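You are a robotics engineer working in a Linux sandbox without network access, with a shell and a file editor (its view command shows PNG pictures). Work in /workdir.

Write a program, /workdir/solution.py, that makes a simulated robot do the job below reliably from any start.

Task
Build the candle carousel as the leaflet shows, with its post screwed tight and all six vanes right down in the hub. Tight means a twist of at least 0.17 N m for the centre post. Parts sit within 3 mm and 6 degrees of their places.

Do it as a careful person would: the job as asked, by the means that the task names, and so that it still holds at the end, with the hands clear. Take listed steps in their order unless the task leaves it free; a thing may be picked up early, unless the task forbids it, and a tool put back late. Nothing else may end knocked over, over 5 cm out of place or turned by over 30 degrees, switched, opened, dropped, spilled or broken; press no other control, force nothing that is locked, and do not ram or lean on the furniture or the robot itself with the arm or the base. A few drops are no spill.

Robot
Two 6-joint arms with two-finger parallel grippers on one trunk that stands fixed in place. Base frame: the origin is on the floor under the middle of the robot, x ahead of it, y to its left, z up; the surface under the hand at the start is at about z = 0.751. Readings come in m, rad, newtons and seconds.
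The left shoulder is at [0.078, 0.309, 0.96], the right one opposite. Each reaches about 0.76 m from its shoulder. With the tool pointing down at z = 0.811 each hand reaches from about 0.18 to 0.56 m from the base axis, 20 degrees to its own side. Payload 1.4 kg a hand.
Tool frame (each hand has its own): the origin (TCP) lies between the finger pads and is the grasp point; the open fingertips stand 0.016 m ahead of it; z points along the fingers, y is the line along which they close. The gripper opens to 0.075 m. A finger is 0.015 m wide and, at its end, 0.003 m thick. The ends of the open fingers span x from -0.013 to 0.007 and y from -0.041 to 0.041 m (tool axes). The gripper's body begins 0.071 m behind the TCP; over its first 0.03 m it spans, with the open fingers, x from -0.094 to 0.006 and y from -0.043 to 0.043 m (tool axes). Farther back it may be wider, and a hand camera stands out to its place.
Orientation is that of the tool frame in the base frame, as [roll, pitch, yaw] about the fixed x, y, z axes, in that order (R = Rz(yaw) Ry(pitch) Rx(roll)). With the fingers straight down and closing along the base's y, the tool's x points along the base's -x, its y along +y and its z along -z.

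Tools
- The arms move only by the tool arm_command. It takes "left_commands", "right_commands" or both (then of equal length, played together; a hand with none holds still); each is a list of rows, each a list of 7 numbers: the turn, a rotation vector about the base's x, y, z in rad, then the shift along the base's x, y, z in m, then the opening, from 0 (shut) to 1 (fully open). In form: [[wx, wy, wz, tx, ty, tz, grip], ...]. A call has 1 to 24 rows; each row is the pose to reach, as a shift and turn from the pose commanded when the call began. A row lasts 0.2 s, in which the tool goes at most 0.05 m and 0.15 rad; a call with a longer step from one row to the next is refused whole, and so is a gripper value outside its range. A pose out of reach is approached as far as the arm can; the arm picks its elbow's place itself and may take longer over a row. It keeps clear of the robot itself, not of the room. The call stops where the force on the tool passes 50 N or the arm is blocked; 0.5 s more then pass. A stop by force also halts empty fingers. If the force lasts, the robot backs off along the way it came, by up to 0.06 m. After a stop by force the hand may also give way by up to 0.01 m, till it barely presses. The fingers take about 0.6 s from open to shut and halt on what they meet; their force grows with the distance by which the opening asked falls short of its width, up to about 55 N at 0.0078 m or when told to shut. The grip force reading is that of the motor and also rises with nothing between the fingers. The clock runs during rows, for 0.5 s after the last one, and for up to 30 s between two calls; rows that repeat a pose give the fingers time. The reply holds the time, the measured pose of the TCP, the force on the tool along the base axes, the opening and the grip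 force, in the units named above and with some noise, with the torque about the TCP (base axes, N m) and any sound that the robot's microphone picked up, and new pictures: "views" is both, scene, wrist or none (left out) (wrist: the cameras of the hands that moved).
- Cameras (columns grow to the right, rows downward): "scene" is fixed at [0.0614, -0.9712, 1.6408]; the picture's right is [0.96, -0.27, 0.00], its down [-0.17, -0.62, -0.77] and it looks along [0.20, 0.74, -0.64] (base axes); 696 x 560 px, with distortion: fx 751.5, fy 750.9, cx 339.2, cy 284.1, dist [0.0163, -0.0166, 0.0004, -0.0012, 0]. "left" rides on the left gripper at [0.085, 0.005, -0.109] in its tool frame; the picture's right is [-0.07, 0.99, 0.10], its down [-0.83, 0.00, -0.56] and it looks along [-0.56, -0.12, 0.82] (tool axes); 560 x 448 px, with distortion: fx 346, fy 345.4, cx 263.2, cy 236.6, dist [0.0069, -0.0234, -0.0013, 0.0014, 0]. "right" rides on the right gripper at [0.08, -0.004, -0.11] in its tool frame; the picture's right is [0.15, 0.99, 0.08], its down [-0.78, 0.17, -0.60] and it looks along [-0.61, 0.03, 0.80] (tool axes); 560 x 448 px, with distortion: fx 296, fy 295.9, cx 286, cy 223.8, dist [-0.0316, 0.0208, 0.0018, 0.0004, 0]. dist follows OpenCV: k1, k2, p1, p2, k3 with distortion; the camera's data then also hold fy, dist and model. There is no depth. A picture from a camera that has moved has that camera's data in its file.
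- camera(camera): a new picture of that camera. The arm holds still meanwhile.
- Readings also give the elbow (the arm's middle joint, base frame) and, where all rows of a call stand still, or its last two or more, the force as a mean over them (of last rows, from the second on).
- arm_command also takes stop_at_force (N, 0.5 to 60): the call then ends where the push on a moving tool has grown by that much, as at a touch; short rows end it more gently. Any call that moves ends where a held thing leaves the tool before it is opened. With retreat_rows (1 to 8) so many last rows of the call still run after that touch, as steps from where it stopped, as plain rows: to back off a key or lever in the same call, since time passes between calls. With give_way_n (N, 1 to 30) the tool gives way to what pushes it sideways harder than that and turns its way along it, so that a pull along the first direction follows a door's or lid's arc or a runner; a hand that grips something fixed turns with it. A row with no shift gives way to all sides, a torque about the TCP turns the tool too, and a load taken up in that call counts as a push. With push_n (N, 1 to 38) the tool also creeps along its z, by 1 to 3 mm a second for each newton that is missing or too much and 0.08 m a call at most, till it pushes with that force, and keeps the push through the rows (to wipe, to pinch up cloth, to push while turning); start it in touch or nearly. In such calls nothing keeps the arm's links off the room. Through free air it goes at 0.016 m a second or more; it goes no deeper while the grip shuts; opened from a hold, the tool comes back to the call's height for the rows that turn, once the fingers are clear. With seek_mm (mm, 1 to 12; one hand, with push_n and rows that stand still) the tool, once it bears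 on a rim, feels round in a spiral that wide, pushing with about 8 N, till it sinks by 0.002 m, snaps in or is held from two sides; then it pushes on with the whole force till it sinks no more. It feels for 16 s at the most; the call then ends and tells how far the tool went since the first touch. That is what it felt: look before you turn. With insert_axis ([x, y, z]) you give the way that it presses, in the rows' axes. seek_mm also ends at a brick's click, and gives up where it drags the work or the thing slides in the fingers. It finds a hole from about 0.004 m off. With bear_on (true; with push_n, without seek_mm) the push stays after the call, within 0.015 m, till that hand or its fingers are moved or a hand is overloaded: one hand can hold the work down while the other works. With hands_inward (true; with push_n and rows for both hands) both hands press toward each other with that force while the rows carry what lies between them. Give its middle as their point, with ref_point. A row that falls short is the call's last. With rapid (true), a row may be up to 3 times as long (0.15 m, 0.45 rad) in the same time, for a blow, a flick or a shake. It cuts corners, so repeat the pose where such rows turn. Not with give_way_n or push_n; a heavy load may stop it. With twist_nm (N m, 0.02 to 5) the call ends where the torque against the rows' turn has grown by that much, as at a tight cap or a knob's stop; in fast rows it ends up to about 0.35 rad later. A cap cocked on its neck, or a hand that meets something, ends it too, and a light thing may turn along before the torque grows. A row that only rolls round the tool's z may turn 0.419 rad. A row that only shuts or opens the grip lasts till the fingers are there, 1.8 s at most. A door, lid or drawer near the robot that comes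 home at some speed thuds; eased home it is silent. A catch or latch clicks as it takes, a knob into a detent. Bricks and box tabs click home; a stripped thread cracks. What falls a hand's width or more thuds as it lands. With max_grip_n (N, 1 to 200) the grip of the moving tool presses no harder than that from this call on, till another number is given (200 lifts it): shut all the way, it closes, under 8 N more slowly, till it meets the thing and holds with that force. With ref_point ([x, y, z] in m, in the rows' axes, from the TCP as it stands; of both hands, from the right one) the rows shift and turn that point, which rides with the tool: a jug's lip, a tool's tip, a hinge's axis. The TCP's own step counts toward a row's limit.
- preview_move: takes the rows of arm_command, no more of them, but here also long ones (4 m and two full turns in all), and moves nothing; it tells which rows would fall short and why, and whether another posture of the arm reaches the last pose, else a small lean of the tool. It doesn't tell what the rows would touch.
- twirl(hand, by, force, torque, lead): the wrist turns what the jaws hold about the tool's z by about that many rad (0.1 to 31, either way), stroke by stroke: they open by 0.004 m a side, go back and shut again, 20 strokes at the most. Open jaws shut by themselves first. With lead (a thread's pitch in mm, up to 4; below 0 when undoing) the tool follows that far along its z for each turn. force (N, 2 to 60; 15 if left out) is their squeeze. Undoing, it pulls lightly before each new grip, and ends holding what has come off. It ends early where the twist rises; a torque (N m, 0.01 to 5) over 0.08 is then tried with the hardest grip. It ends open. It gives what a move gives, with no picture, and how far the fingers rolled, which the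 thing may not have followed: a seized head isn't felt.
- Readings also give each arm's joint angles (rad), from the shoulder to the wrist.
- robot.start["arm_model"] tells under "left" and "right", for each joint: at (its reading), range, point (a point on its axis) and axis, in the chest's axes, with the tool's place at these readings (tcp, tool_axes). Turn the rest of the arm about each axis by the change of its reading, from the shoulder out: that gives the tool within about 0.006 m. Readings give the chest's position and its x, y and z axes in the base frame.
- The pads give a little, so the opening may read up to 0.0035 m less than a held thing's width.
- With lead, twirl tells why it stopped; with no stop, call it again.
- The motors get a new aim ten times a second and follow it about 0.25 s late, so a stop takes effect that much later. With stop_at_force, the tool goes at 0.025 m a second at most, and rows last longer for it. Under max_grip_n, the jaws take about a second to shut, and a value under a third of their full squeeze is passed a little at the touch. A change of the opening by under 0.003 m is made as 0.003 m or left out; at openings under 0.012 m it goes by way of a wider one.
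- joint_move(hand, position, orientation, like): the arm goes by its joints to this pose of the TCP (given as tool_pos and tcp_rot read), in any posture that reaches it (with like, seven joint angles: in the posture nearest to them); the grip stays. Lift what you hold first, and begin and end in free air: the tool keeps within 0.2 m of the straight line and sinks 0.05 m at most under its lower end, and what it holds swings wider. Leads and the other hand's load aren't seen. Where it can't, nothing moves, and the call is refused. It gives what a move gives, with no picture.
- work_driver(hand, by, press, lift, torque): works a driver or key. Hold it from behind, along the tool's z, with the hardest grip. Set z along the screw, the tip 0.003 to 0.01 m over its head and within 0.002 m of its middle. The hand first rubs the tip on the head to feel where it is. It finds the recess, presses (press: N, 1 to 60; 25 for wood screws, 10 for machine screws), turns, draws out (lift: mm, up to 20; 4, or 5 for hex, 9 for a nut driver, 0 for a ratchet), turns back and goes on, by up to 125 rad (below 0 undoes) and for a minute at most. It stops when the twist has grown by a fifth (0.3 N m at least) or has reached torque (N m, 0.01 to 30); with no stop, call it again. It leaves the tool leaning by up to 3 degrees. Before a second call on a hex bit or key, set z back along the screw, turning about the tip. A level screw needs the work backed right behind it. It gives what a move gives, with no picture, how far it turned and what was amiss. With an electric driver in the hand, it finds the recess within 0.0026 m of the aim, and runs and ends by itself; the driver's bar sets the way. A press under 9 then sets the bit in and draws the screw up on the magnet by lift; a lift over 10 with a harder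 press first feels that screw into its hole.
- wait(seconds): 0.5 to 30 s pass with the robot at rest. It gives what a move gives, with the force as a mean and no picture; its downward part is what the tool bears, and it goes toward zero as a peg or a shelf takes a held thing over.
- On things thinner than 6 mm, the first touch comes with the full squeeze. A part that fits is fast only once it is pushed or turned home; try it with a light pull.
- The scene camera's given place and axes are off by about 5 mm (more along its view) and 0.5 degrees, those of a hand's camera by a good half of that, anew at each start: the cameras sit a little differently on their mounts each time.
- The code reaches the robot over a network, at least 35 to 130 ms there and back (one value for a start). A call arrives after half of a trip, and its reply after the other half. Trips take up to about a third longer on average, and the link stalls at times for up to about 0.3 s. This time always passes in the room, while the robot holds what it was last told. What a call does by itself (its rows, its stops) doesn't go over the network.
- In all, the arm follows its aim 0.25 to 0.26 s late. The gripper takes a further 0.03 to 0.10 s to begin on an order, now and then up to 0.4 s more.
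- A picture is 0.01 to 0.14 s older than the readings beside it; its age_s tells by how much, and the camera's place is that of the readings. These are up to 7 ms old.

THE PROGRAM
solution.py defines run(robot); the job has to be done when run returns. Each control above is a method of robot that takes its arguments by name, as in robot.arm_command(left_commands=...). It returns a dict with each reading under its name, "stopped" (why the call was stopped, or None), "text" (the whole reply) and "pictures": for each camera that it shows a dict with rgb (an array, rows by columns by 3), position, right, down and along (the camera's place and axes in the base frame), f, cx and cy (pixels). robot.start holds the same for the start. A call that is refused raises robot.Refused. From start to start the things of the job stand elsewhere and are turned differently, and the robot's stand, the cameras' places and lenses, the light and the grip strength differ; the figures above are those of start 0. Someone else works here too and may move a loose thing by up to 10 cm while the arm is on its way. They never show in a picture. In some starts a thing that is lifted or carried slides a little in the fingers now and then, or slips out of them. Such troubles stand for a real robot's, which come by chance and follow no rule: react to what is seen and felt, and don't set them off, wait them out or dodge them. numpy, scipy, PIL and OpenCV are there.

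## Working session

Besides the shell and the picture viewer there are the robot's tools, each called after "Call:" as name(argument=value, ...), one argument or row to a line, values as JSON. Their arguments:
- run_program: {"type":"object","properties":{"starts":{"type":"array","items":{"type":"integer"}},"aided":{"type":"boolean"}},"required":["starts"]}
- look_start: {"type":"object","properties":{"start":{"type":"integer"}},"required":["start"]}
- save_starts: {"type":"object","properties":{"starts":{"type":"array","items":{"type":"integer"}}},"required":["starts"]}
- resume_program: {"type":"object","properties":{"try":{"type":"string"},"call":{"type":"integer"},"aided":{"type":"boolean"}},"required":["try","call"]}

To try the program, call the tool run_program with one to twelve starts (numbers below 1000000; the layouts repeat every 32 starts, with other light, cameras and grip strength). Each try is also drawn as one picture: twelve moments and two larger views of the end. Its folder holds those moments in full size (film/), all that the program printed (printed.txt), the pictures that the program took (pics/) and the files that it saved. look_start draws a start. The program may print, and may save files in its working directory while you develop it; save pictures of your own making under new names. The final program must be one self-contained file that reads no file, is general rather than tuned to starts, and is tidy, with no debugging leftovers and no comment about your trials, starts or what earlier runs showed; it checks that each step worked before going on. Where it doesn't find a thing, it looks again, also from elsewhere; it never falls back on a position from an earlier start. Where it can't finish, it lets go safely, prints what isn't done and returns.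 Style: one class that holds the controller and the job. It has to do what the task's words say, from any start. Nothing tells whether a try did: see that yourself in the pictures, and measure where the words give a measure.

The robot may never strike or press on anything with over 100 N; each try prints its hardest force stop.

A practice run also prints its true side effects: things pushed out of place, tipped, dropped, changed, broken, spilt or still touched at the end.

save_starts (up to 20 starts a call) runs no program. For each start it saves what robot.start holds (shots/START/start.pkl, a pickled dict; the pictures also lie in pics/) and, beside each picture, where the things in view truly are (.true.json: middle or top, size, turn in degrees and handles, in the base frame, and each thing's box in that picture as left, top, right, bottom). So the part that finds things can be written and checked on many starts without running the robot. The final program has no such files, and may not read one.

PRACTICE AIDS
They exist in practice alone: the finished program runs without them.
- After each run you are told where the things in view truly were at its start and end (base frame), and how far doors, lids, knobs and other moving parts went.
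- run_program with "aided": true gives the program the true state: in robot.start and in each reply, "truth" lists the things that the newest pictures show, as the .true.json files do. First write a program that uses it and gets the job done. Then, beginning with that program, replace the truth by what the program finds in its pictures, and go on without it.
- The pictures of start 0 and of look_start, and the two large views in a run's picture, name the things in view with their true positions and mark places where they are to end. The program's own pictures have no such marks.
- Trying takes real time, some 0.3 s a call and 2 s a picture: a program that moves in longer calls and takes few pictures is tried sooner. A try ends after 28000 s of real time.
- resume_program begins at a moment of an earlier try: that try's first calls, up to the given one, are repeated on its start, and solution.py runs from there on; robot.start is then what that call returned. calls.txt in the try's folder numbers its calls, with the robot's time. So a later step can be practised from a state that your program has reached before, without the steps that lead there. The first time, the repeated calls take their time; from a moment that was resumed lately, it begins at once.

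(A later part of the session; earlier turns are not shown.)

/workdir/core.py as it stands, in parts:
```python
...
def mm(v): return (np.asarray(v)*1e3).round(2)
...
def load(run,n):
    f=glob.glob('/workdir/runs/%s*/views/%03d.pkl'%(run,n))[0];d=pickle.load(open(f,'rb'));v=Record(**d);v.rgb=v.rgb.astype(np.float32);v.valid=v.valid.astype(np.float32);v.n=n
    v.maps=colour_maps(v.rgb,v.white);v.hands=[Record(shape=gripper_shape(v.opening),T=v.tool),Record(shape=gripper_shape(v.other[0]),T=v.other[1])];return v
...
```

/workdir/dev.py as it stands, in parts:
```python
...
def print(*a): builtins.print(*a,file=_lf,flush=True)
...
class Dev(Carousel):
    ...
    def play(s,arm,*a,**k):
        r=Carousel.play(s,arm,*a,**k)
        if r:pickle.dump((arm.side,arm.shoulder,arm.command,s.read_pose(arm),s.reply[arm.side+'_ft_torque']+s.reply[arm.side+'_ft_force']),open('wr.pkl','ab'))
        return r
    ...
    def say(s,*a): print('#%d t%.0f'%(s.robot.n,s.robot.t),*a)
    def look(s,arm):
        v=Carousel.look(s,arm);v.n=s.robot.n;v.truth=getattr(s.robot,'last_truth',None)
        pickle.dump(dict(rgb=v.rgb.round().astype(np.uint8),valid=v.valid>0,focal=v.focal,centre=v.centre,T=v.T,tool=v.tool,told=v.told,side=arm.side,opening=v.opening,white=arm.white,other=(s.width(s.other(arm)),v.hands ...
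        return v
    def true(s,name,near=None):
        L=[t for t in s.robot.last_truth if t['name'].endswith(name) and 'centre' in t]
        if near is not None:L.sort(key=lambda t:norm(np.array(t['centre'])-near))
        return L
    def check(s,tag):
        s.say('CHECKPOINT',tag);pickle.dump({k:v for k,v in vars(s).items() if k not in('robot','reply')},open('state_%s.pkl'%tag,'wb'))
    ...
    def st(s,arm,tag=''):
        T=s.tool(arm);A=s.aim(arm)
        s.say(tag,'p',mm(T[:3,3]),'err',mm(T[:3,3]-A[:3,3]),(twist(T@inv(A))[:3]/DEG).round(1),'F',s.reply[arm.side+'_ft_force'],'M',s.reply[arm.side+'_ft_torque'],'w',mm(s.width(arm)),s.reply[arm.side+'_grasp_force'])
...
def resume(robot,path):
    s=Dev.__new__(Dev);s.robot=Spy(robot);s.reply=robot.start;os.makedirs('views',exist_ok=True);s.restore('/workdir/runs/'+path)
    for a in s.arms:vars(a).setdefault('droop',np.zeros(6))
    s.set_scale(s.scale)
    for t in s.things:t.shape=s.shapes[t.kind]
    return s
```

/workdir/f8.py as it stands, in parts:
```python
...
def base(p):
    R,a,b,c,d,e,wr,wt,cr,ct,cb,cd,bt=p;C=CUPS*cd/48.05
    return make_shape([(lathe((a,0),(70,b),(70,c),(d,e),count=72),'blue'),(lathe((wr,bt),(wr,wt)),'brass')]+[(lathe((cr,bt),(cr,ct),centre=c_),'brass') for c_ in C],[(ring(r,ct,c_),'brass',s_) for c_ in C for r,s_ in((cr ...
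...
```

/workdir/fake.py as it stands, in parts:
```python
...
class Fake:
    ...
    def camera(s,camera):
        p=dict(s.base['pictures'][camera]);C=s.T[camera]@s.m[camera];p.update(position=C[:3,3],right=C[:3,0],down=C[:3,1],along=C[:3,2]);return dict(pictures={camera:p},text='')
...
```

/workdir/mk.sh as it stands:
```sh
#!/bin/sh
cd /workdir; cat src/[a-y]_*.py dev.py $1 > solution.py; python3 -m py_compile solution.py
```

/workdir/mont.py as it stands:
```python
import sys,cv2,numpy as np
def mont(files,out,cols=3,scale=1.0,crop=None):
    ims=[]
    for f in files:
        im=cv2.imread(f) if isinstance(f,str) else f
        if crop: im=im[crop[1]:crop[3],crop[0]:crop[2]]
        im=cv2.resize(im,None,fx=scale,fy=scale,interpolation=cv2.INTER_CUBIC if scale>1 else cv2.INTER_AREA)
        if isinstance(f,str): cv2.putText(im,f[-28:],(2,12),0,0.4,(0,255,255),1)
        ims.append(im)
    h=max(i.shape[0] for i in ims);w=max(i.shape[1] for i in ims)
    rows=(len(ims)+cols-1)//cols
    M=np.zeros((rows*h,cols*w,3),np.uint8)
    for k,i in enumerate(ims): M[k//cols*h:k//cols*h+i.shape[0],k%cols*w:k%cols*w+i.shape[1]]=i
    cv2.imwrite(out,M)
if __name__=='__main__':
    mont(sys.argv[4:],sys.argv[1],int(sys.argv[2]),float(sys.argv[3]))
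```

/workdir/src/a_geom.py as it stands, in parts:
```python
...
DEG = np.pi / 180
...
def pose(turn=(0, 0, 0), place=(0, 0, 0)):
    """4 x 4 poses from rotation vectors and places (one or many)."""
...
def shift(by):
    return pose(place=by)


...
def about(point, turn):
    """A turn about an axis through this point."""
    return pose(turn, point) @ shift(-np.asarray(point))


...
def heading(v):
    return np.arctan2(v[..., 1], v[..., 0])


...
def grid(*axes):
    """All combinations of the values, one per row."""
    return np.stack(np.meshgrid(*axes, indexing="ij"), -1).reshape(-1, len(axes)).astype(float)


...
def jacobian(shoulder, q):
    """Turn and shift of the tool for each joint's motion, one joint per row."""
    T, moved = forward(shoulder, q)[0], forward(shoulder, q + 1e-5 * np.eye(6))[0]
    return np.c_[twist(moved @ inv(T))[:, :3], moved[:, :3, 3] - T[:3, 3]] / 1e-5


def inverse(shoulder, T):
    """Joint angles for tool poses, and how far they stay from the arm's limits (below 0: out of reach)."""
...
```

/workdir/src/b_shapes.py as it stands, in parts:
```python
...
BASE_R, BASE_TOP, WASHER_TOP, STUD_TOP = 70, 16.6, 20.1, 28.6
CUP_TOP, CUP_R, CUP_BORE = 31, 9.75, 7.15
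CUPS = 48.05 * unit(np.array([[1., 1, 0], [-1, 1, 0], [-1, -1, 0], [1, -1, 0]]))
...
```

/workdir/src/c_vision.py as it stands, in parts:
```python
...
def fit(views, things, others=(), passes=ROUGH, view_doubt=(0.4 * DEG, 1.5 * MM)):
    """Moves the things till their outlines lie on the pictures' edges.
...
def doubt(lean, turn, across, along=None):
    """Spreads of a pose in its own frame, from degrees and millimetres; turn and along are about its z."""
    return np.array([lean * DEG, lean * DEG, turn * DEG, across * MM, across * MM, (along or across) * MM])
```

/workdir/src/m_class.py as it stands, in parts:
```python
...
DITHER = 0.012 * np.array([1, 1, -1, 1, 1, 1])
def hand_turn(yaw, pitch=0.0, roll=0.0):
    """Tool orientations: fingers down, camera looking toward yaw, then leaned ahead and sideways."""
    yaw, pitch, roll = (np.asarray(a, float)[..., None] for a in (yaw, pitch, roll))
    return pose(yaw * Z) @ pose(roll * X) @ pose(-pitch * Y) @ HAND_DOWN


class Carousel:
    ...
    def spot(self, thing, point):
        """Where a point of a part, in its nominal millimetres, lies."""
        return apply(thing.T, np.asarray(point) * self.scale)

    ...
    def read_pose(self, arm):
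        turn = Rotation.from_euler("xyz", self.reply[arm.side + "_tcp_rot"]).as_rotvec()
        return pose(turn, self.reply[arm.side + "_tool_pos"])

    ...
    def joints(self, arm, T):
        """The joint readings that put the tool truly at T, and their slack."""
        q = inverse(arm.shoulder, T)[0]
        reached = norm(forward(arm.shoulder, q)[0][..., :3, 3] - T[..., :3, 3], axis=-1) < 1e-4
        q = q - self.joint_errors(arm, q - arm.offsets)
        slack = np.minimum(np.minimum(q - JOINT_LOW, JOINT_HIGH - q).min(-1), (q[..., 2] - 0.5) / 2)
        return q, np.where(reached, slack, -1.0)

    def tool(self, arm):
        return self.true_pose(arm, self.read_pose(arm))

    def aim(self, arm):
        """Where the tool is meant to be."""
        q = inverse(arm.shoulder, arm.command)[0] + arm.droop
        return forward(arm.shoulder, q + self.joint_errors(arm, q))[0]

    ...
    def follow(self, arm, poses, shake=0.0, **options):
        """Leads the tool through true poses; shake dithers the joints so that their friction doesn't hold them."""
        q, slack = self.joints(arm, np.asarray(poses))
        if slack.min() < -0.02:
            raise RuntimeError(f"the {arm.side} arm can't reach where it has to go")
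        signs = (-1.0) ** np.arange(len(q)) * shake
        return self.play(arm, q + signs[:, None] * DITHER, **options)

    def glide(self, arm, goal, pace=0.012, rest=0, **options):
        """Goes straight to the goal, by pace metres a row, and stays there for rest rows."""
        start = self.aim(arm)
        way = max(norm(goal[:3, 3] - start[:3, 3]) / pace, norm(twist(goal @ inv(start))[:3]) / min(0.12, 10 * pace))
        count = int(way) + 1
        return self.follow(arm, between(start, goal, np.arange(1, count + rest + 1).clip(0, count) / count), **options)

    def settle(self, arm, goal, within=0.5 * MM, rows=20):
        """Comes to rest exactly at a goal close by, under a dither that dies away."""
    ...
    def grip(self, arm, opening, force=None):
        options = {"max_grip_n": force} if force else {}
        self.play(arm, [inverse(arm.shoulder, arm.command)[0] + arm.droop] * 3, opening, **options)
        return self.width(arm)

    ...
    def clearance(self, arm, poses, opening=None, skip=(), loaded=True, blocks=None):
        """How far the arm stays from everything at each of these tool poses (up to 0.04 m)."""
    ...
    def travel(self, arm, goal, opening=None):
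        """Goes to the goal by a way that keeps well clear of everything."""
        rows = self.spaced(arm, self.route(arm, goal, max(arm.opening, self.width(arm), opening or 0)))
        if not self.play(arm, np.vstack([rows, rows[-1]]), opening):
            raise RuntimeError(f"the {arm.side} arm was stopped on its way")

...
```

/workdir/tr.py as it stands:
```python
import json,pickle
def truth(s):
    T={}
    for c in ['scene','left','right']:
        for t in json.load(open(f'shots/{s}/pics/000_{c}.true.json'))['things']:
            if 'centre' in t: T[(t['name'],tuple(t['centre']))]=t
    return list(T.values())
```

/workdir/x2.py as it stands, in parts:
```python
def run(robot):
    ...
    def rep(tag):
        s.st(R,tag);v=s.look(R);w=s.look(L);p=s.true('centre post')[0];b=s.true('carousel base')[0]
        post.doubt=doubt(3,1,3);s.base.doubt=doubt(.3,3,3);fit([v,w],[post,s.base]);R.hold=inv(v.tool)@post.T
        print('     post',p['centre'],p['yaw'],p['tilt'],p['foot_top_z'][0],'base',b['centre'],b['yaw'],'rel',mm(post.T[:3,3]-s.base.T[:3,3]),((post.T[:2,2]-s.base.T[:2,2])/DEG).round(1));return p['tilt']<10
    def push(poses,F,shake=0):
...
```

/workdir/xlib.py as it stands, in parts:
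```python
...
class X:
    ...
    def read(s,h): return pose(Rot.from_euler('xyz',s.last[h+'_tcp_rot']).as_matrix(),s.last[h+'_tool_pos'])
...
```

```bash
cd /workdir && cat > f9.py <<'E'
from core import *
import sys
def recs(f):
    f=open(f,'rb')
    while 1:
        try:yield pickle.load(f)
        except EOFError:return
for run in sys.argv[1:]:
  for fn in glob.glob('runs/%s*/wr.pkl'%run):
    for side in('left','right'):
        D=[];Tq=[]
        for sd,sh,C,T,w in recs(fn):
            if sd==side:q=inverse(sh,T)[0];D.append(inverse(sh,C)[0]-q);Tq.append(jacobian(sh,q)@w)
        if len(D)<8:continue
        D=np.array(D);Tq=np.array(Tq);P=np.array([np.polyfit(D[:,j],Tq[:,j],1) for j in range(6)])
        print(fn,side,'K',P[:,0].round(1),'b',P[:,1].round(2),'sd',(Tq-D*P[:,0]-P[:,1]).std(0).round(2),'range',D.std(0))
E
python3 f9.py 013
cat > x4.py <<'E'
def run(robot):
    s=resume(robot,'013_start0/state_s11.pkl');R,L=s.right,s.left
    post=[t for t in s.things if t.kind=='post'][0];K=np.array([80,80,80,10,10,10.])
    def rep(tag):
        s.st(R,tag);w=s.look(L);p=s.true('centre post')[0];b=s.true('carousel base')[0]
        post.doubt=doubt(.3,1,3);s.base.doubt=doubt(.3,30,3);s.base.T=pose((b['yaw']+1.8)*DEG*Z,s.base.T[:3,3]);fit([w],[post,s.base])
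        print('     post',p['centre'],p['yaw'],p['tilt'],p['foot_top_z'][0],'base',b['centre'],b['yaw'],'relyaw',(p['yaw']-b['yaw'])%360,'hand',round(heading(s.tool(R)[:3,1])/DEG,1),'rel',mm(post.T[:3,3]-s.base.T[:3,3]));return b['yaw']
    def push(poses,F,M=0,shake=0):
        q=s.joints(R,poses)[0];F=np.broadcast_to(F,len(q));M=np.broadcast_to(M,len(q));shake=np.broadcast_to(shake,len(q))
        s.play(R,np.array([a+jacobian(R.shoulder,a)@np.r_[0,0,-m,0,0,-f]/K+(-1)**i*h*DITHER for i,(a,f,m,h) in enumerate(zip(q,F,M,shake))]))
    P=s.base.T[:3,3]
    def arc(G,a,b): return about(P,np.linspace(a,b,int(abs(a-b)/7)+2)[1:,None]*DEG*Z)@G
    G=shift(-0.004*Z)@arc(s.aim(R),0,45)[-1];y0=165
    for k in range(8):
        s.follow(R,arc(G,-45,45));s.grip(R,0,30)
        push(arc(G,45,-45),1);s.st(R,'  turned');s.follow(R,arc(G,-45,-45));s.grip(R,0.04);y=rep('stroke')
        if abs(y-y0)>12:break
        y0=y
    s.check('seated');P=s.base.T[:3,3]
    G=shift(s.spot(post,[0,0,104]))@hand_turn(heading(P-R.shoulder)+25*DEG,25*DEG)@shift([0.003,0,-0.006])
    s.glide(R,G);s.settle(R,G);s.grip(R,0,200);rep('gripped');G=s.tool(R)
    push(np.array([G]*12),np.linspace(0,15,12));rep('pushed');m0=0
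    for m in(.1,.15,.2,.25,.3,.4,.5,.6,.8,1.0):
        G=s.tool(R);push(np.array([G]*14),15,np.linspace(m0,3*m-2*m0,14).clip(0,m),np.r_[np.linspace(1,0,11),0,0,0]);m0=m;rep('M %.2f'%m)
E
./mk.sh x4.py
```

```text
runs/013_start0/wr.pkl right K [-39.7 -30.2 -29.7  14.9 -14.2  -8.5] b [-0.06  0.14 -0.05  0.03  0.03  0.  ] sd [0.27 0.34 0.39 0.26 0.12 0.05] range [0.003 0.006 0.005 0.006 0.006 0.007]
```

```bash
cd /workdir && head -3 runs/013_start0/calls.txt; tail -2 runs/013_start0/calls.txt
```

```text
1 1.8 s arm_command
2 6.2 s arm_command
3 6.2 s camera
165 277.4 s camera
166 277.5 s camera
```

Call:
resume_program(
  try="013_start0",
  call=166,
  aided=true,
)

```text
start 0: the program ran to its end; ended at 351 s after 35 calls; force stops 0; side effects: carousel post is still touched; picture: runs/014_start0/film.png
truly, at the start (base frame, m): carousel base middle [0.431, -0.03, 0.769], turned -178.0 degrees; thin red candle middle [0.345, -0.229, 0.808], turned 84.0 degrees; thin red candle middle [0.347, -0.281, 0.808], turned -5.0 degrees; thin red candle middle [0.349, -0.332, 0.808], turned -32.0 degrees; thin red candle middle [0.351, -0.384, 0.808], turned 1.0 degrees; vane hub middle [0.448, -0.176, 0.776], turned 145.0 degrees; wooden vane middle [0.27, 0.297, 0.764], turned -68.0 degrees; wooden vane middle [0.405, 0.321, 0.785], turned -86.0 degrees; wooden vane middle [0.542, 0.326, 0.764], turned 5.0 degrees; wooden vane middle [0.327, 0.183, 0.785], turned -86.0 degrees; wooden vane middle [0.415, 0.189, 0.785], turned -86.0 degrees; wooden vane middle [0.502, 0.196, 0.785], turned -86.0 degrees; centre post middle [0.493, -0.36, 0.844], turned -51.0 degrees; mould half middle [0.472, 0.507, 0.805], turned 126.0 degrees; vane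 board middle [0.41, 0.253, 0.768], turned -86.0 degrees; carousel post board middle [0.435, -0.303, 0.766], turned -88.0 degrees
truly, at the end (base frame, m): carousel base middle [0.37, -0.008, 0.769], turned 146.0 degrees; thin red candle middle [0.345, -0.229, 0.808], turned 84.0 degrees; thin red candle middle [0.347, -0.281, 0.808], turned -5.0 degrees; thin red candle middle [0.349, -0.332, 0.808], turned -32.0 degrees; thin red candle middle [0.351, -0.384, 0.808], turned 1.0 degrees; vane hub middle [0.448, -0.176, 0.776], turned 145.0 degrees; wooden vane middle [0.27, 0.297, 0.764], turned -68.0 degrees; wooden vane middle [0.405, 0.321, 0.785], turned -86.0 degrees; wooden vane middle [0.542, 0.326, 0.764], turned 5.0 degrees; wooden vane middle [0.327, 0.183, 0.785], turned -86.0 degrees; wooden vane middle [0.415, 0.189, 0.785], turned -86.0 degrees; wooden vane middle [0.502, 0.196, 0.785], turned -86.0 degrees; centre post middle [0.37, -0.008, 0.856], turned -153.0 degrees; vane board middle [0.41, 0.253, 0.768], turned -86.0 degrees; carousel leaflet middle [0.686, -0.064, 0.884], turned -87.0 degrees; carousel post board middle [0.435, -0.303, 0.766], turned -88.0 degrees
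```

```bash
cd /workdir && D=$(ls -d runs/* | tail -1); cat $D/out.txt | grep -v stroke | cut -c1-170; python3 f9.py 014
```

```text
#3 t286   turned p [361.9   0.5 909.8] err [3.  1.2 5.7] [ 0.3 -1.2  0.7] F [1.7, 0.4, 0.5] M [-0.11, 0.12, 0.06] w 23.2 26.0
     post [0.368, -0.011, 0.856] -139.0 0 0.774 base [0.368, -0.011, 0.769] 150.0 relyaw 71.0 hand 89.3 rel [-0.9  4.4 24.2]
#6 t288 CHECKPOINT seated
#12 t312 gripped p [367.   -2.3 893.1] err [ 0.7 -0.3 -0. ] [-0.2 -0.2 -0. ] F [0.1, 0.2, -0.1] M [0.06, -0.04, 0.0] w 23.5 55.3
     post [0.366, -0.01, 0.856] -139.0 0 0.774 base [0.366, -0.01, 0.769] 150.0 relyaw 71.0 hand 159.0 rel [-0.9  5.2 24.4]
#14 t315 pushed p [366.8  -4.8 891.5] err [29.6 27.6 44.5] [ 7.9 -7.9  0.1] F [-1.7, -1.1, 13.6] M [0.0, -0.09, 0.02] w 23.5 54.2
     post [0.366, -0.01, 0.856] -139.0 0 0.774 base [0.366, -0.01, 0.769] 150.0 relyaw 71.0 hand 158.8 rel [-1.   5.1 24.4]
#16 t319 M 0.10 p [367.   -4.9 891.5] err [29.2 29.8 45.5] [ 8.1 -8.1  0.6] F [-0.7, -0.1, 12.8] M [0.01, 0.01, 0.03] w 23.5 55.2
     post [0.366, -0.01, 0.856] -139.0 0 0.774 base [0.366, -0.01, 0.769] 150.0 relyaw 71.0 hand 158.6 rel [-0.9  4.9 24.3]
#18 t322 M 0.15 p [366.9  -4.6 891.5] err [28.8 30.5 45.4] [ 8.2 -8.   1. ] F [-0.6, -0.4, 14.7] M [0.05, -0.04, 0.1] w 23.5 55.0
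     post [0.366, -0.01, 0.856] -140.0 0 0.774 base [0.366, -0.01, 0.769] 150.0 relyaw 70.0 hand 158.4 rel [-0.9  4.8 24.3]
#20 t326 M 0.20 p [367.1  -4.7 891.4] err [28.8 30.4 45.4] [ 8.2 -8.   1.1] F [-0.7, 0.5, 15.2] M [0.07, -0.17, 0.12] w 23.5 55.5
     post [0.366, -0.01, 0.856] -140.0 0 0.774 base [0.366, -0.01, 0.769] 150.0 relyaw 70.0 hand 158.0 rel [-0.9  4.7 24.3]
#22 t330 M 0.25 p [367.2  -5.  891.5] err [28.5 30.4 45.4] [ 8.3 -8.1  1.2] F [-0.6, 0.6, 14.5] M [0.03, -0.07, 0.12] w 23.5 54.9
     post [0.366, -0.01, 0.856] -140.0 0 0.774 base [0.366, -0.01, 0.769] 150.0 relyaw 70.0 hand 157.5 rel [-0.9  4.7 24.3]
#24 t333 M 0.30 p [367.3  -5.2 891.5] err [28.5 30.9 45.5] [ 8.4 -8.1  1.4] F [-0.4, 0.4, 14.4] M [-0.02, -0.07, 0.09] w 23.5 55.0
     post [0.366, -0.01, 0.856] -141.0 0 0.774 base [0.366, -0.01, 0.769] 150.0 relyaw 69.0 hand 156.8 rel [-0.9  4.7 24.3]
#26 t337 M 0.40 p [367.4  -5.2 891.5] err [28.2 31.8 45.5] [ 8.4 -8.2  1.5] F [0.6, 1.1, 14.3] M [-0.1, -0.08, 0.05] w 23.5 55.1
     post [0.366, -0.01, 0.856] -142.0 0 0.774 base [0.366, -0.01, 0.769] 150.0 relyaw 68.0 hand 155.5 rel [-0.8  4.2 24.1]
#28 t340 M 0.50 p [367.6  -4.9 891.5] err [28.1 32.7 45.6] [ 8.5 -8.4  1.9] F [-0.6, 0.0, 15.9] M [-0.18, -0.08, 0.1] w 23.5 55.5
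     post [0.366, -0.01, 0.856] -144.0 0 0.774 base [0.366, -0.009, 0.769] 150.0 relyaw 66.0 hand 154.1 rel [-0.8  4.3 24.3]
#30 t344 M 0.60 p [367.7  -4.7 891.4] err [28.  33.4 45.7] [ 8.5 -8.4  2. ] F [-1.5, 0.3, 14.6] M [-0.11, -0.22, 0.13] w 23.5 54.8
     post [0.366, -0.009, 0.856] -146.0 0 0.774 base [0.366, -0.009, 0.769] 150.0 relyaw 64.0 hand 152.0 rel [-0.8  4.5 24.4]
#32 t347 M 0.80 p [369.   -3.7 891.2] err [28.5 35.4 45.7] [ 8.5 -8.6  2.2] F [-0.9, 0.3, 14.2] M [-0.2, -0.29, 0.12] w 23.5 54.5
     post [0.368, -0.008, 0.856] -149.0 0 0.774 base [0.368, -0.008, 0.769] 148.0 relyaw 63.0 hand 148.9 rel [-0.9  4.7 24.3]
#34 t351 M 1.00 p [370.6  -3.2 891.2] err [28.3 36.1 46.3] [ 8.4 -8.7  2.5] F [-2.0, 0.8, 13.1] M [-0.16, -0.33, 0.17] w 23.5 55.0
     post [0.37, -0.008, 0.856] -153.0 0 0.774 base [0.37, -0.008, 0.769] 146.0 relyaw 61.0 hand 144.9 rel [-1.   4.7 24.4]
runs/014_start0/wr.pkl right K [-46.5 -78.9 -76.2  -8.7  -7.1  -7.9] b [-0.06  0.43 -0.44  0.04  0.03  0.03] sd [0.17 0.3  0.46 0.17 0.08 0.03] range [0.005 0.036 0.026 0.037 0.009 0.009]
```

```bash
cd /workdir && python3 - <<'E'
s=open('x4.py').read()
s=s.replace("013_start0/state_s11","014_start0/state_seated")
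a=s.index("    G=shift(-0.004*Z)")
s=s[:a]+'''    s.base.T=pose(heading(s.base.T[:3,0])*Z,s.base.T[:3,3]);post.T=shift(s.spot(s.base,[0,0,WASHER_TOP]))
    def rep(tag):
        w=s.look(L);p=s.true('centre post')[0];b=s.true('carousel base')[0];q=inverse(R.shoulder,s.read_pose(R))[0]
        W=np.linalg.solve(jacobian(R.shoulder,q),K*(inverse(R.shoulder,R.command)[0]-q));r=s.tool(R)[:3,3]-P
        s.say(tag,'post',p['centre'],p['foot_top_z'][0],'base',b['yaw'],'relyaw',(p['yaw']-b['yaw'])%360,'slip',round((heading(s.tool(R)[:3,1])/DEG-p['yaw'])%360,1),'W',W.round(2),'Mz',s.reply['right_ft_torque'][2])
    for k in range(3):
        v=s.look(R);post.doubt=doubt(1,1,3);s.base.doubt=doubt(.3,30,3);fit([v,s.look(L)],[post,s.base]);P=s.base.T[:3,3]
        G=shift(s.spot(post,[0,0,104]))@hand_turn(heading(P-R.shoulder),25*DEG)@shift([0.003,0,-0.006])
        if k:s.follow(R,arc(G,-45,45))
        s.glide(R,arc(G,0,45)[-1]);s.settle(R,arc(G,0,45)[-1]);s.grip(R,0,200)
        push(np.array([arc(G,0,45)[-1]]*12),np.linspace(0,15,12));rep('pushed')
        for a in range(45,-45,-10):
            push(about(P,np.r_[np.linspace(a,a-10,6)[1:],a-10][:,None]*DEG*Z)@G,15);rep(a-10)
        push(np.array([s.tool(R)]*12),np.linspace(15,0,12));s.grip(R,0.04);rep('open')
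'''
open('x4.py','w').write(s)
E
./mk.sh x4.py
```

```text
(no output)
```

Call:
resume_program(
  try="014_start0",
  call=172,
  aided=true,
)

```text
start 0: the program ran to its end; ended at 427 s after 93 calls; force stops 0; side effects: the hand isn't clear of carousel post; picture: runs/015_start0/film.png
truly, at the start (base frame, m): carousel base middle [0.431, -0.03, 0.769], turned -178.0 degrees; thin red candle middle [0.345, -0.229, 0.808], turned 84.0 degrees; thin red candle middle [0.347, -0.281, 0.808], turned -5.0 degrees; thin red candle middle [0.349, -0.332, 0.808], turned -32.0 degrees; thin red candle middle [0.351, -0.384, 0.808], turned 1.0 degrees; vane hub middle [0.448, -0.176, 0.776], turned 145.0 degrees; wooden vane middle [0.27, 0.297, 0.764], turned -68.0 degrees; wooden vane middle [0.405, 0.321, 0.785], turned -86.0 degrees; wooden vane middle [0.542, 0.326, 0.764], turned 5.0 degrees; wooden vane middle [0.327, 0.183, 0.785], turned -86.0 degrees; wooden vane middle [0.415, 0.189, 0.785], turned -86.0 degrees; wooden vane middle [0.502, 0.196, 0.785], turned -86.0 degrees; centre post middle [0.493, -0.36, 0.844], turned -51.0 degrees; mould half middle [0.472, 0.507, 0.805], turned 126.0 degrees; vane board middle [0.41, 0.253, 0.768], turned -86.0 degrees; carousel post board middle [0.435, -0.303, 0.766], turned -88.0 degrees
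truly, at the end (base frame, m): carousel base middle [0.372, -0.003, 0.769], turned -100.0 degrees; thin red candle middle [0.345, -0.229, 0.808], turned 84.0 degrees; thin red candle middle [0.347, -0.281, 0.808], turned -5.0 degrees; thin red candle middle [0.349, -0.332, 0.808], turned -32.0 degrees; thin red candle middle [0.351, -0.384, 0.808], turned 1.0 degrees; vane hub middle [0.448, -0.176, 0.776], turned 145.0 degrees; wooden vane middle [0.27, 0.297, 0.764], turned -68.0 degrees; wooden vane middle [0.405, 0.321, 0.785], turned -86.0 degrees; wooden vane middle [0.542, 0.326, 0.764], turned 5.0 degrees; wooden vane middle [0.327, 0.183, 0.785], turned -86.0 degrees; wooden vane middle [0.415, 0.189, 0.785], turned -86.0 degrees; wooden vane middle [0.502, 0.196, 0.785], turned -86.0 degrees; centre post middle [0.372, -0.003, 0.856], turned -43.0 degrees; vane board middle [0.41, 0.253, 0.768], turned -86.0 degrees; carousel leaflet middle [0.686, -0.064, 0.884], turned -87.0 degrees; carousel post board middle [0.435, -0.303, 0.766], turned -88.0 degrees
```

```bash
cd /workdir && D=$(ls -d runs/* | tail -1); cat $D/out.txt | grep -v stroke | cut -c1-170; python3 f9.py 015
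```

```text
#10 t316 pushed post [0.368, -0.011, 0.856] 0.774 base 151.0 relyaw 70.0 slip 318.4 W [ -0.8    1.17   0.21   4.56   2.69 -12.47] Mz -0.07
#12 t318 35 post [0.369, -0.01, 0.856] 0.774 base 151.0 relyaw 61.0 slip 318.7 W [  0.06  -0.05  -0.31  -0.48   0.02 -14.23] Mz 0.22
#14 t320 25 post [0.369, -0.011, 0.856] 0.774 base 146.0 relyaw 57.0 slip 318.1 W [ -0.71   0.58  -0.31   1.82   2.99 -13.17] Mz 0.28
#16 t322 15 post [0.369, -0.01, 0.856] 0.774 base 136.0 relyaw 57.0 slip 318.2 W [  0.21  -0.42  -0.42  -2.08  -0.5  -14.53] Mz 0.26
#18 t324 5 post [0.369, -0.009, 0.856] 0.774 base 126.0 relyaw 57.0 slip 318.2 W [  0.03  -0.19  -0.38  -1.31  -0.   -14.01] Mz 0.21
#20 t326 -5 post [0.368, -0.009, 0.856] 0.774 base 116.0 relyaw 57.0 slip 318.4 W [ -0.63   0.41  -0.46   0.89   2.54 -13.11] Mz 0.28
#22 t327 -15 post [0.368, -0.01, 0.856] 0.774 base 106.0 relyaw 57.0 slip 318.1 W [ -1.32   1.17  -0.53   3.69   5.3  -12.12] Mz 0.23
#24 t329 -25 post [0.367, -0.009, 0.856] 0.774 base 96.0 relyaw 57.0 slip 318.0 W [ -1.44   1.34  -0.6    4.34   5.82 -11.95] Mz 0.21
#26 t331 -35 post [0.368, -0.008, 0.856] 0.774 base 86.0 relyaw 57.0 slip 317.9 W [ -0.89   0.82  -0.53   2.47   3.55 -12.69] Mz 0.23
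#28 t333 -45 post [0.369, -0.007, 0.856] 0.774 base 76.0 relyaw 57.0 slip 317.7 W [ -0.38   0.26  -0.41   0.28   1.39 -13.3 ] Mz 0.23
#31 t337 open post [0.369, -0.007, 0.856] 0.774 base 75.0 relyaw 58.0 slip 317.7 W [-0.06  0.24 -0.01  0.86  0.22  0.04] Mz -0.01
#40 t356 pushed post [0.369, -0.007, 0.856] 0.774 base 75.0 relyaw 58.0 slip 45.9 W [ -1.19   1.55   0.41   6.25   4.23 -12.53] Mz 0.03
#42 t358 35 post [0.369, -0.008, 0.856] 0.774 base 67.0 relyaw 57.0 slip 46.8 W [ -0.34   0.3   -0.23   1.12   1.77 -14.43] Mz 0.26
#44 t360 25 post [0.369, -0.007, 0.856] 0.774 base 58.0 relyaw 57.0 slip 46.2 W [ -0.44   0.34  -0.32   1.22   2.2  -14.36] Mz 0.24
#46 t362 15 post [0.369, -0.007, 0.856] 0.774 base 48.0 relyaw 57.0 slip 46.1 W [ -0.74   0.67  -0.27   2.49   3.22 -13.89] Mz 0.26
#48 t364 5 post [0.369, -0.006, 0.856] 0.774 base 38.0 relyaw 57.0 slip 46.1 W [ -0.34   0.17  -0.34   0.42   1.73 -14.48] Mz 0.26
#50 t366 -5 post [0.369, -0.005, 0.856] 0.774 base 28.0 relyaw 57.0 slip 46.7 W [ -0.5    0.28  -0.45   0.7    2.27 -14.09] Mz 0.29
#52 t367 -15 post [0.369, -0.006, 0.856] 0.774 base 18.0 relyaw 57.0 slip 46.2 W [ -1.29   1.16  -0.5    3.9    5.37 -12.85] Mz 0.24
#54 t369 -25 post [0.369, -0.006, 0.856] 0.774 base 8.0 relyaw 57.0 slip 46.4 W [ -1.83   1.64  -0.71   5.49   7.58 -12.  ] Mz 0.22
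#56 t371 -35 post [0.369, -0.005, 0.856] 0.774 base -2.0 relyaw 57.0 slip 46.1 W [ -1.31   1.19  -0.62   3.92   5.48 -12.7 ] Mz 0.25
#58 t373 -45 post [0.37, -0.005, 0.856] 0.774 base -12.0 relyaw 57.0 slip 46.5 W [ -1.49   1.22  -0.82   3.81   6.23 -12.44] Mz 0.25
#61 t377 open post [0.37, -0.005, 0.856] 0.774 base -12.0 relyaw 57.0 slip 46.5 W [-0.08  0.29 -0.02  1.12  0.37 -0.29] Mz -0.02
#72 t406 pushed post [0.37, -0.004, 0.856] 0.774 base -12.0 relyaw 57.0 slip 134.3 W [ -0.64   0.98   0.22   3.89   2.32 -13.21] Mz 0.05
#74 t408 35 post [0.372, -0.005, 0.856] 0.774 base -20.0 relyaw 57.0 slip 133.9 W [  0.01  -0.05  -0.31  -0.46   0.43 -14.56] Mz 0.21
#76 t410 25 post [0.371, -0.005, 0.856] 0.774 base -30.0 relyaw 57.0 slip 134.0 W [ -0.9    0.85  -0.22   3.01   3.9  -13.29] Mz 0.21
#78 t412 15 post [0.371, -0.004, 0.856] 0.774 base -40.0 relyaw 57.0 slip 134.2 W [ -0.16   0.12  -0.32   0.15   0.95 -14.24] Mz 0.25
#80 t414 5 post [0.371, -0.003, 0.856] 0.774 base -50.0 relyaw 57.0 slip 134.5 W [ -0.07   0.    -0.37  -0.41   0.55 -14.31] Mz 0.28
#82 t415 -5 post [0.371, -0.003, 0.856] 0.774 base -60.0 relyaw 58.0 slip 133.6 W [ -0.36   0.27  -0.42   0.54   1.68 -13.88] Mz 0.23
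#84 t417 -15 post [0.371, -0.004, 0.856] 0.774 base -70.0 relyaw 57.0 slip 134.2 W [ -1.27   1.2   -0.5    3.94   5.36 -12.58] Mz 0.3
#86 t419 -25 post [0.372, -0.004, 0.856] 0.774 base -80.0 relyaw 57.0 slip 134.3 W [ -1.38   1.3   -0.61   4.12   5.81 -12.28] Mz 0.27
#88 t421 -35 post [0.372, -0.004, 0.856] 0.774 base -90.0 relyaw 57.0 slip 133.9 W [ -0.28   0.2   -0.35   0.15   1.33 -13.89] Mz 0.25
#90 t423 -45 post [0.372, -0.004, 0.856] 0.774 base -100.0 relyaw 57.0 slip 134.2 W [ -1.4    1.27  -0.75   3.96   5.95 -12.23] Mz 0.26
#93 t427 open post [0.372, -0.003, 0.856] 0.774 base -100.0 relyaw 57.0 slip 133.9 W [-0.44  0.64 -0.1   2.27  1.94  0.43] Mz 0.03
runs/015_start0/wr.pkl right K [ 24.2 -81.  -74.1  -9.6  -9.6  -7.8] b [ 0.06  0.5  -0.55  0.09 -0.04 -0.01] sd [0.26 0.39 0.45 0.17 0.12 0.04] range [0.002 0.035 0.027 0.033 0.014 0.018]
```

```bash
cd /workdir && python3 - <<'E'
s=open('x4.py').read()
a=s.index("    for k in range(3):")
s=s[:a].replace("'W',W.round(2),'Mz',s.reply['right_ft_torque'][2]","'M',s.reply['right_ft_torque'],s.reply['left_ft_torque'],'roll',round(10*(inverse(R.shoulder,R.command)[0]-q)[5],3)")+'''    for k in range(2):
        if k==0:
            v=s.look(R);post.doubt=doubt(1,1,3);s.base.doubt=doubt(.3,30,3);fit([v,s.look(L)],[post,s.base]);P=s.base.T[:3,3]
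            G=shift(s.spot(post,[0,0,104]))@hand_turn(heading(P-R.shoulder),25*DEG)@shift([0.003,0,-0.006])
        s.follow(R,arc(G,-45,45));s.settle(R,arc(G,0,45)[-1]);s.grip(R,0,200)
        if k==0:
            c,yaw,lean=grid(range(4),np.arange(-60,61,10)*DEG,np.arange(25,61,5)*DEG).T
            C=shift(s.spot(s.base,CUPS[c.astype(int)]+[0,0,CUP_TOP-4]))@hand_turn(heading(P-L.shoulder)+yaw,lean)@shift([0,0,-0.010])
            room=s.clearance(L,C,0.034,[s.base])-9*(s.joints(L,C)[1]<0.1);i=room.argmax();print(room[i],yaw[i]/DEG,lean[i]/DEG,s.clearance(L,C[i:i+1],0.034));C=C[i]
            s.travel(L,C@shift(-0.04*Z),0.034);s.glide(L,C,0.005);s.settle(L,C);print(s.grip(L,0,200));robot.camera(camera='scene')
        rep('held')
        for a in range(45,-45,-5):
            push(about(P,np.r_[np.linspace(a,a-5,4)[1:],[a-5]*5][:,None]*DEG*Z)@G,0);rep(a-5)
        push(np.array([s.tool(R)]*2),0);s.grip(R,0.034);rep('open');break
'''
open('x4.py','w').write(s)
E
./mk.sh x4.py
```

```text
(no output)
```

Call:
resume_program(
  try="014_start0",
  call=172,
  aided=true,
)

```text
start 0: the program crashed; ended at 381 s after 54 calls; force stops 0; side effects: carousel base is still touched; carousel post is still touched; picture: runs/016_start0/film.png
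truly, at the start (base frame, m): carousel base middle [0.431, -0.03, 0.769], turned -178.0 degrees; thin red candle middle [0.345, -0.229, 0.808], turned 84.0 degrees; thin red candle middle [0.347, -0.281, 0.808], turned -5.0 degrees; thin red candle middle [0.349, -0.332, 0.808], turned -32.0 degrees; thin red candle middle [0.351, -0.384, 0.808], turned 1.0 degrees; vane hub middle [0.448, -0.176, 0.776], turned 145.0 degrees; wooden vane middle [0.27, 0.297, 0.764], turned -68.0 degrees; wooden vane middle [0.405, 0.321, 0.785], turned -86.0 degrees; wooden vane middle [0.542, 0.326, 0.764], turned 5.0 degrees; wooden vane middle [0.327, 0.183, 0.785], turned -86.0 degrees; wooden vane middle [0.415, 0.189, 0.785], turned -86.0 degrees; wooden vane middle [0.502, 0.196, 0.785], turned -86.0 degrees; centre post middle [0.493, -0.36, 0.844], turned -51.0 degrees; mould half middle [0.472, 0.507, 0.805], turned 126.0 degrees; vane board middle [0.41, 0.253, 0.768], turned -86.0 degrees; carousel post board middle [0.435, -0.303, 0.766], turned -88.0 degrees
truly, at the end (base frame, m): carousel base middle [0.335, 0.01, 0.771], turned 96.0 degrees; thin red candle middle [0.345, -0.229, 0.808], turned 84.0 degrees; thin red candle middle [0.347, -0.281, 0.808], turned -5.0 degrees; thin red candle middle [0.349, -0.332, 0.808], turned -32.0 degrees; thin red candle middle [0.351, -0.384, 0.808], turned 1.0 degrees; vane hub middle [0.448, -0.176, 0.776], turned 145.0 degrees; wooden vane middle [0.27, 0.297, 0.764], turned -68.0 degrees; wooden vane middle [0.405, 0.321, 0.785], turned -86.0 degrees; wooden vane middle [0.542, 0.326, 0.764], turned 5.0 degrees; wooden vane middle [0.327, 0.183, 0.785], turned -86.0 degrees; wooden vane middle [0.415, 0.189, 0.785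], turned -86.0 degrees; wooden vane middle [0.502, 0.196, 0.785], turned -86.0 degrees; centre post middle [0.338, 0.009, 0.858], turned 153.0 degrees; vane board middle [0.41, 0.253, 0.768], turned -86.0 degrees; carousel leaflet middle [0.686, -0.064, 0.884], turned -87.0 degrees; carousel post board middle [0.435, -0.303, 0.766], turned -88.0 degrees
Traceback (most recent call last):
  File "solution.py", line 945, in run
    push(np.array([s.tool(R)]*2),0);s.grip(R,0.034);rep('open');break
    ~~~~^^^^^^^^^^^^^^^^^^^^^^^^^^^
  File "solution.py", line 924, in push
    s.play(R,np.array([a+jacobian(R.shoulder,a)@np.r_[0,0,-m,0,0,-f]/K+(-1)**i*h*DITHER for i,(a,f,m,h) in enumerate(zip(q,F,M,shake))]))
    ~~~~~~^^^^^^^^^^^^^^^^^^^^^^^^^^^^^^^^^^^^^^^^^^^^^^^^^^^^^^^^^^^^^^^^^^^^^^^^^^^^^^^^^^^^^^^^^^^^^^^^^^^^^^^^^^^^^^^^^^^^^^^^^^^^^^^
  File "solution.py", line 875, in play
    r=Carousel.play(s,arm,*a,**k)
  File "solution.py", line 604, in play
    self.reply = self.robot.arm_command(**{arm.side + "_commands": rows.tolist()}, **options)
                 ~~~~~~~~~~~~~~~~~~~~~~^^^^^^^^^^^^^^^^^^^^^^^^^^^^^^^^^^^^^^^^^^^^^^^^^^^^^^
  File "solution.py", line 866, in f
    r=getattr(s.r,k)(**kw);s.n+=1;s.note(r)
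Refused: row 1 steps farther than a row can; nothing moved
```

```bash
cd /workdir && D=$(ls -d runs/* | tail -1); cat $D/out.txt | grep -v stroke | cut -c1-170; python3 mont.py v/a.png 2 1 $D/pics/*scene.png $(ls $D/pics/*left.png | tail -1)
```

```text
0.009271397713095032 -50.0 50.0 [0.004]
0.021
#16 t340 held post [0.368, -0.011, 0.856] 0.774 base 150.0 relyaw 71.0 slip 318.0 M [0.03, 0.06, -0.04] [0.05, 0.0, -0.01] roll -0.022
#18 t342 40 post [0.368, -0.011, 0.856] 0.774 base 150.0 relyaw 67.0 slip 318.1 M [-0.04, 0.0, 0.11] [-0.06, 0.05, -0.09] roll 0.196
#20 t344 35 post [0.368, -0.011, 0.856] 0.774 base 150.0 relyaw 62.0 slip 317.8 M [-0.11, 0.17, 0.15] [0.08, -0.06, -0.2] roll 0.151
#22 t347 30 post [0.368, -0.011, 0.856] 0.774 base 150.0 relyaw 57.0 slip 318.3 M [-0.09, 0.12, 0.17] [0.02, 0.02, -0.18] roll 0.225
#24 t349 25 post [0.366, -0.011, 0.856] 0.774 base 148.0 relyaw 57.0 slip 317.9 M [0.03, 0.06, 0.71] [0.01, 0.16, -0.57] roll 0.681
#26 t351 20 post [0.362, -0.011, 0.856] 0.774 base 144.0 relyaw 57.0 slip 317.5 M [0.07, -0.06, 0.71] [0.17, 0.07, -0.54] roll 0.742
#28 t353 15 post [0.359, -0.01, 0.856] 0.774 base 140.0 relyaw 57.0 slip 317.1 M [-0.1, -0.21, 0.73] [0.2, 0.14, -0.51] roll 0.807
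#30 t356 10 post [0.356, -0.008, 0.856] 0.774 base 136.0 relyaw 57.0 slip 316.2 M [-0.04, -0.27, 0.65] [0.11, 0.26, -0.49] roll 0.747
#32 t358 5 post [0.354, -0.006, 0.856] 0.774 base 131.0 relyaw 57.0 slip 316.8 M [-0.1, -0.38, 0.67] [0.18, 0.3, -0.41] roll 0.779
#34 t360 0 post [0.353, -0.005, 0.856] 0.774 base 128.0 relyaw 58.0 slip 315.5 M [-0.03, -0.32, 0.95] [0.21, 0.31, -0.68] roll 1.024
#36 t362 -5 post [0.35, -0.003, 0.856] 0.774 base 125.0 relyaw 57.0 slip 315.6 M [0.02, -0.35, 1.11] [0.34, 0.37, -0.77] roll 1.14
#38 t365 -10 post [0.347, -0.002, 0.856] 0.774 base 120.0 relyaw 57.0 slip 315.5 M [-0.14, -0.48, 1.0] [0.2, 0.52, -0.66] roll 1.075
#40 t367 -15 post [0.345, 0.0, 0.857] 0.775 base 115.0 relyaw 57.0 slip 315.4 M [-0.15, -0.41, 0.94] [0.27, 0.45, -0.56] roll 1.003
#42 t369 -20 post [0.344, 0.002, 0.857] 0.775 base 109.0 relyaw 57.0 slip 315.0 M [-0.19, -0.34, 0.66] [0.23, 0.47, -0.4] roll 0.719
#44 t372 -25 post [0.343, 0.004, 0.857] 0.775 base 104.0 relyaw 57.0 slip 315.4 M [-0.13, -0.28, 0.71] [0.19, 0.41, -0.38] roll 0.772
#46 t374 -30 post [0.341, 0.007, 0.858] 0.776 base 100.0 relyaw 57.0 slip 315.4 M [-0.1, -0.32, 0.9] [0.26, 0.54, -0.51] roll 0.896
#48 t376 -35 post [0.339, 0.008, 0.858] 0.776 base 97.0 relyaw 57.0 slip 315.3 M [-0.22, -0.36, 1.07] [0.38, 0.59, -0.73] roll 1.197
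#50 t378 -40 post [0.339, 0.009, 0.858] 0.776 base 96.0 relyaw 57.0 slip 312.0 M [-0.22, -0.46, 1.25] [0.42, 0.59, -0.8] roll 1.317
#52 t380 -45 post [0.338, 0.009, 0.858] 0.776 base 96.0 relyaw 57.0 slip 305.6 M [-0.19, -0.1, 1.03] [0.39, 0.38, -0.69] roll 1.102
```

View /workdir/v/a.png

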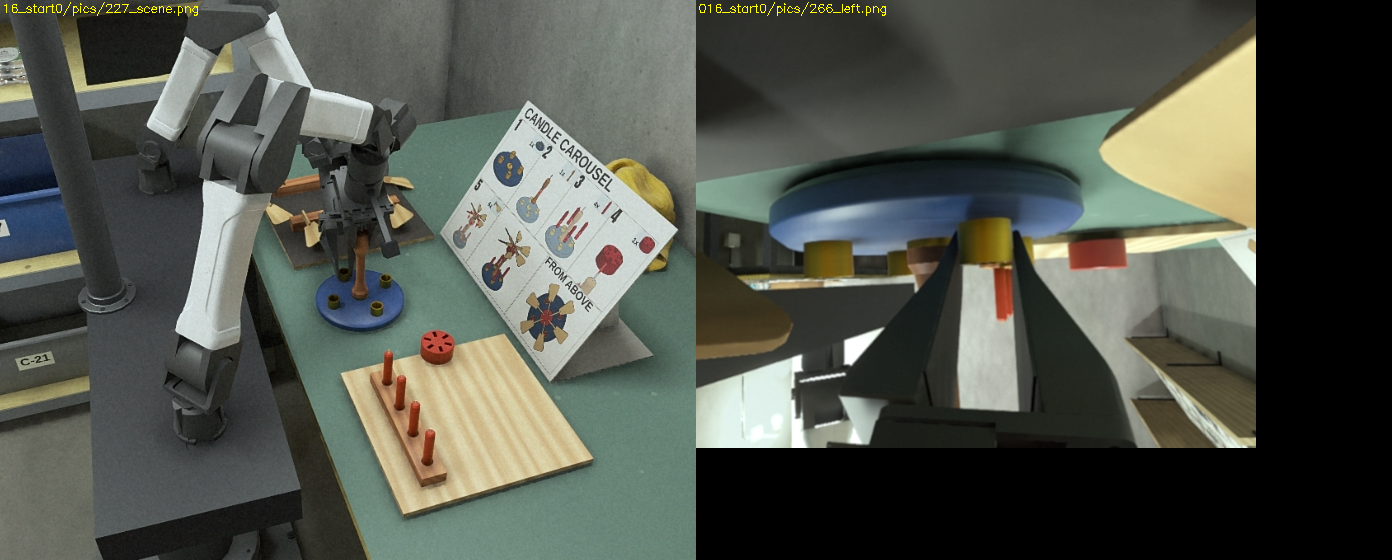

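```bash
cd /workdir && python3 - <<'E'
from tr import truth
import numpy as np
np.set_printoptions(precision=3,suppress=True,linewidth=200)
E={};D=[];rd=[]
for s in list(range(33))+[36,40,56,68,1000]:
    T=truth(s)
    for t in T:E.setdefault(t['name'],[]).append(t['centre'])
    parts=[t for t in T if t['name'] in('wooden vane','centre post','vane hub','thin red candle','carousel base')]
    for t in T:
        if any(k in t['name'] for k in('mould','wick','pack','cloth')) and parts:
            p=min(parts,key=lambda p:np.hypot(*(np.array(p['centre'])-t['centre'])[:2]));D.append((round(float(np.hypot(*(np.array(p['centre'])-t['centre'])[:2])),3),s,t['name'],p['name']))
    if s<32:rd.append(max([np.hypot(t['centre'][0]-.06,t['centre'][1]+.025-.3) for t in T if t['name']=='wooden vane' and t['tilt']<5]+[0]))
for k in('wooden vane','centre post','vane hub','thin red candle','carousel base','carousel leaflet','vane board','carousel post board'):print(k,np.min(E[k],0),np.max(E[k],0))
print(sorted(D)[:10]);print(np.sort(rd))
E
```

```text
wooden vane [0.267 0.051 0.754] [0.741 0.563 0.792]
centre post [ 0.447 -0.448  0.824] [ 0.656 -0.178  0.852]
vane hub [ 0.413 -0.349  0.763] [ 0.613 -0.053  0.784]
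thin red candle [ 0.303 -0.485  0.792] [ 0.513 -0.064  0.816]
carousel base [ 0.369 -0.125  0.756] [0.566 0.164 0.777]
carousel leaflet [ 0.668 -0.165  0.874] [0.725 0.186 0.892]
vane board [0.377 0.18  0.756] [0.546 0.481 0.776]
carousel post board [ 0.391 -0.397  0.754] [ 0.583 -0.14   0.774]
[(0.153, 3, 'wick pin', 'wooden vane'), (0.175, 22, 'wick pin', 'wooden vane'), (0.178, 20, 'mould half', 'wooden vane'), (0.178, 32, 'mould half', 'wooden vane'), (0.182, 31, 'mould half', 'wooden vane'), (0.185, 16, 'wick pin', 'thin red candle'), (0.188, 23, 'mould half', 'thin red candle'), (0.191, 8, 'mould half', 'centre post'), (0.191, 40, 'mould half', 'centre post'), (0.191, 1000, 'mould half', 'centre post')]
[0.438 0.444 0.449 0.467 0.469 0.472 0.479 0.486 0.49  0.496 0.505 0.511 0.514 0.517 0.523 0.524 0.524 0.526 0.528 0.538 0.539 0.54  0.545 0.553 0.555 0.562 0.565 0.573 0.577 0.582 0.613 0.627]
```

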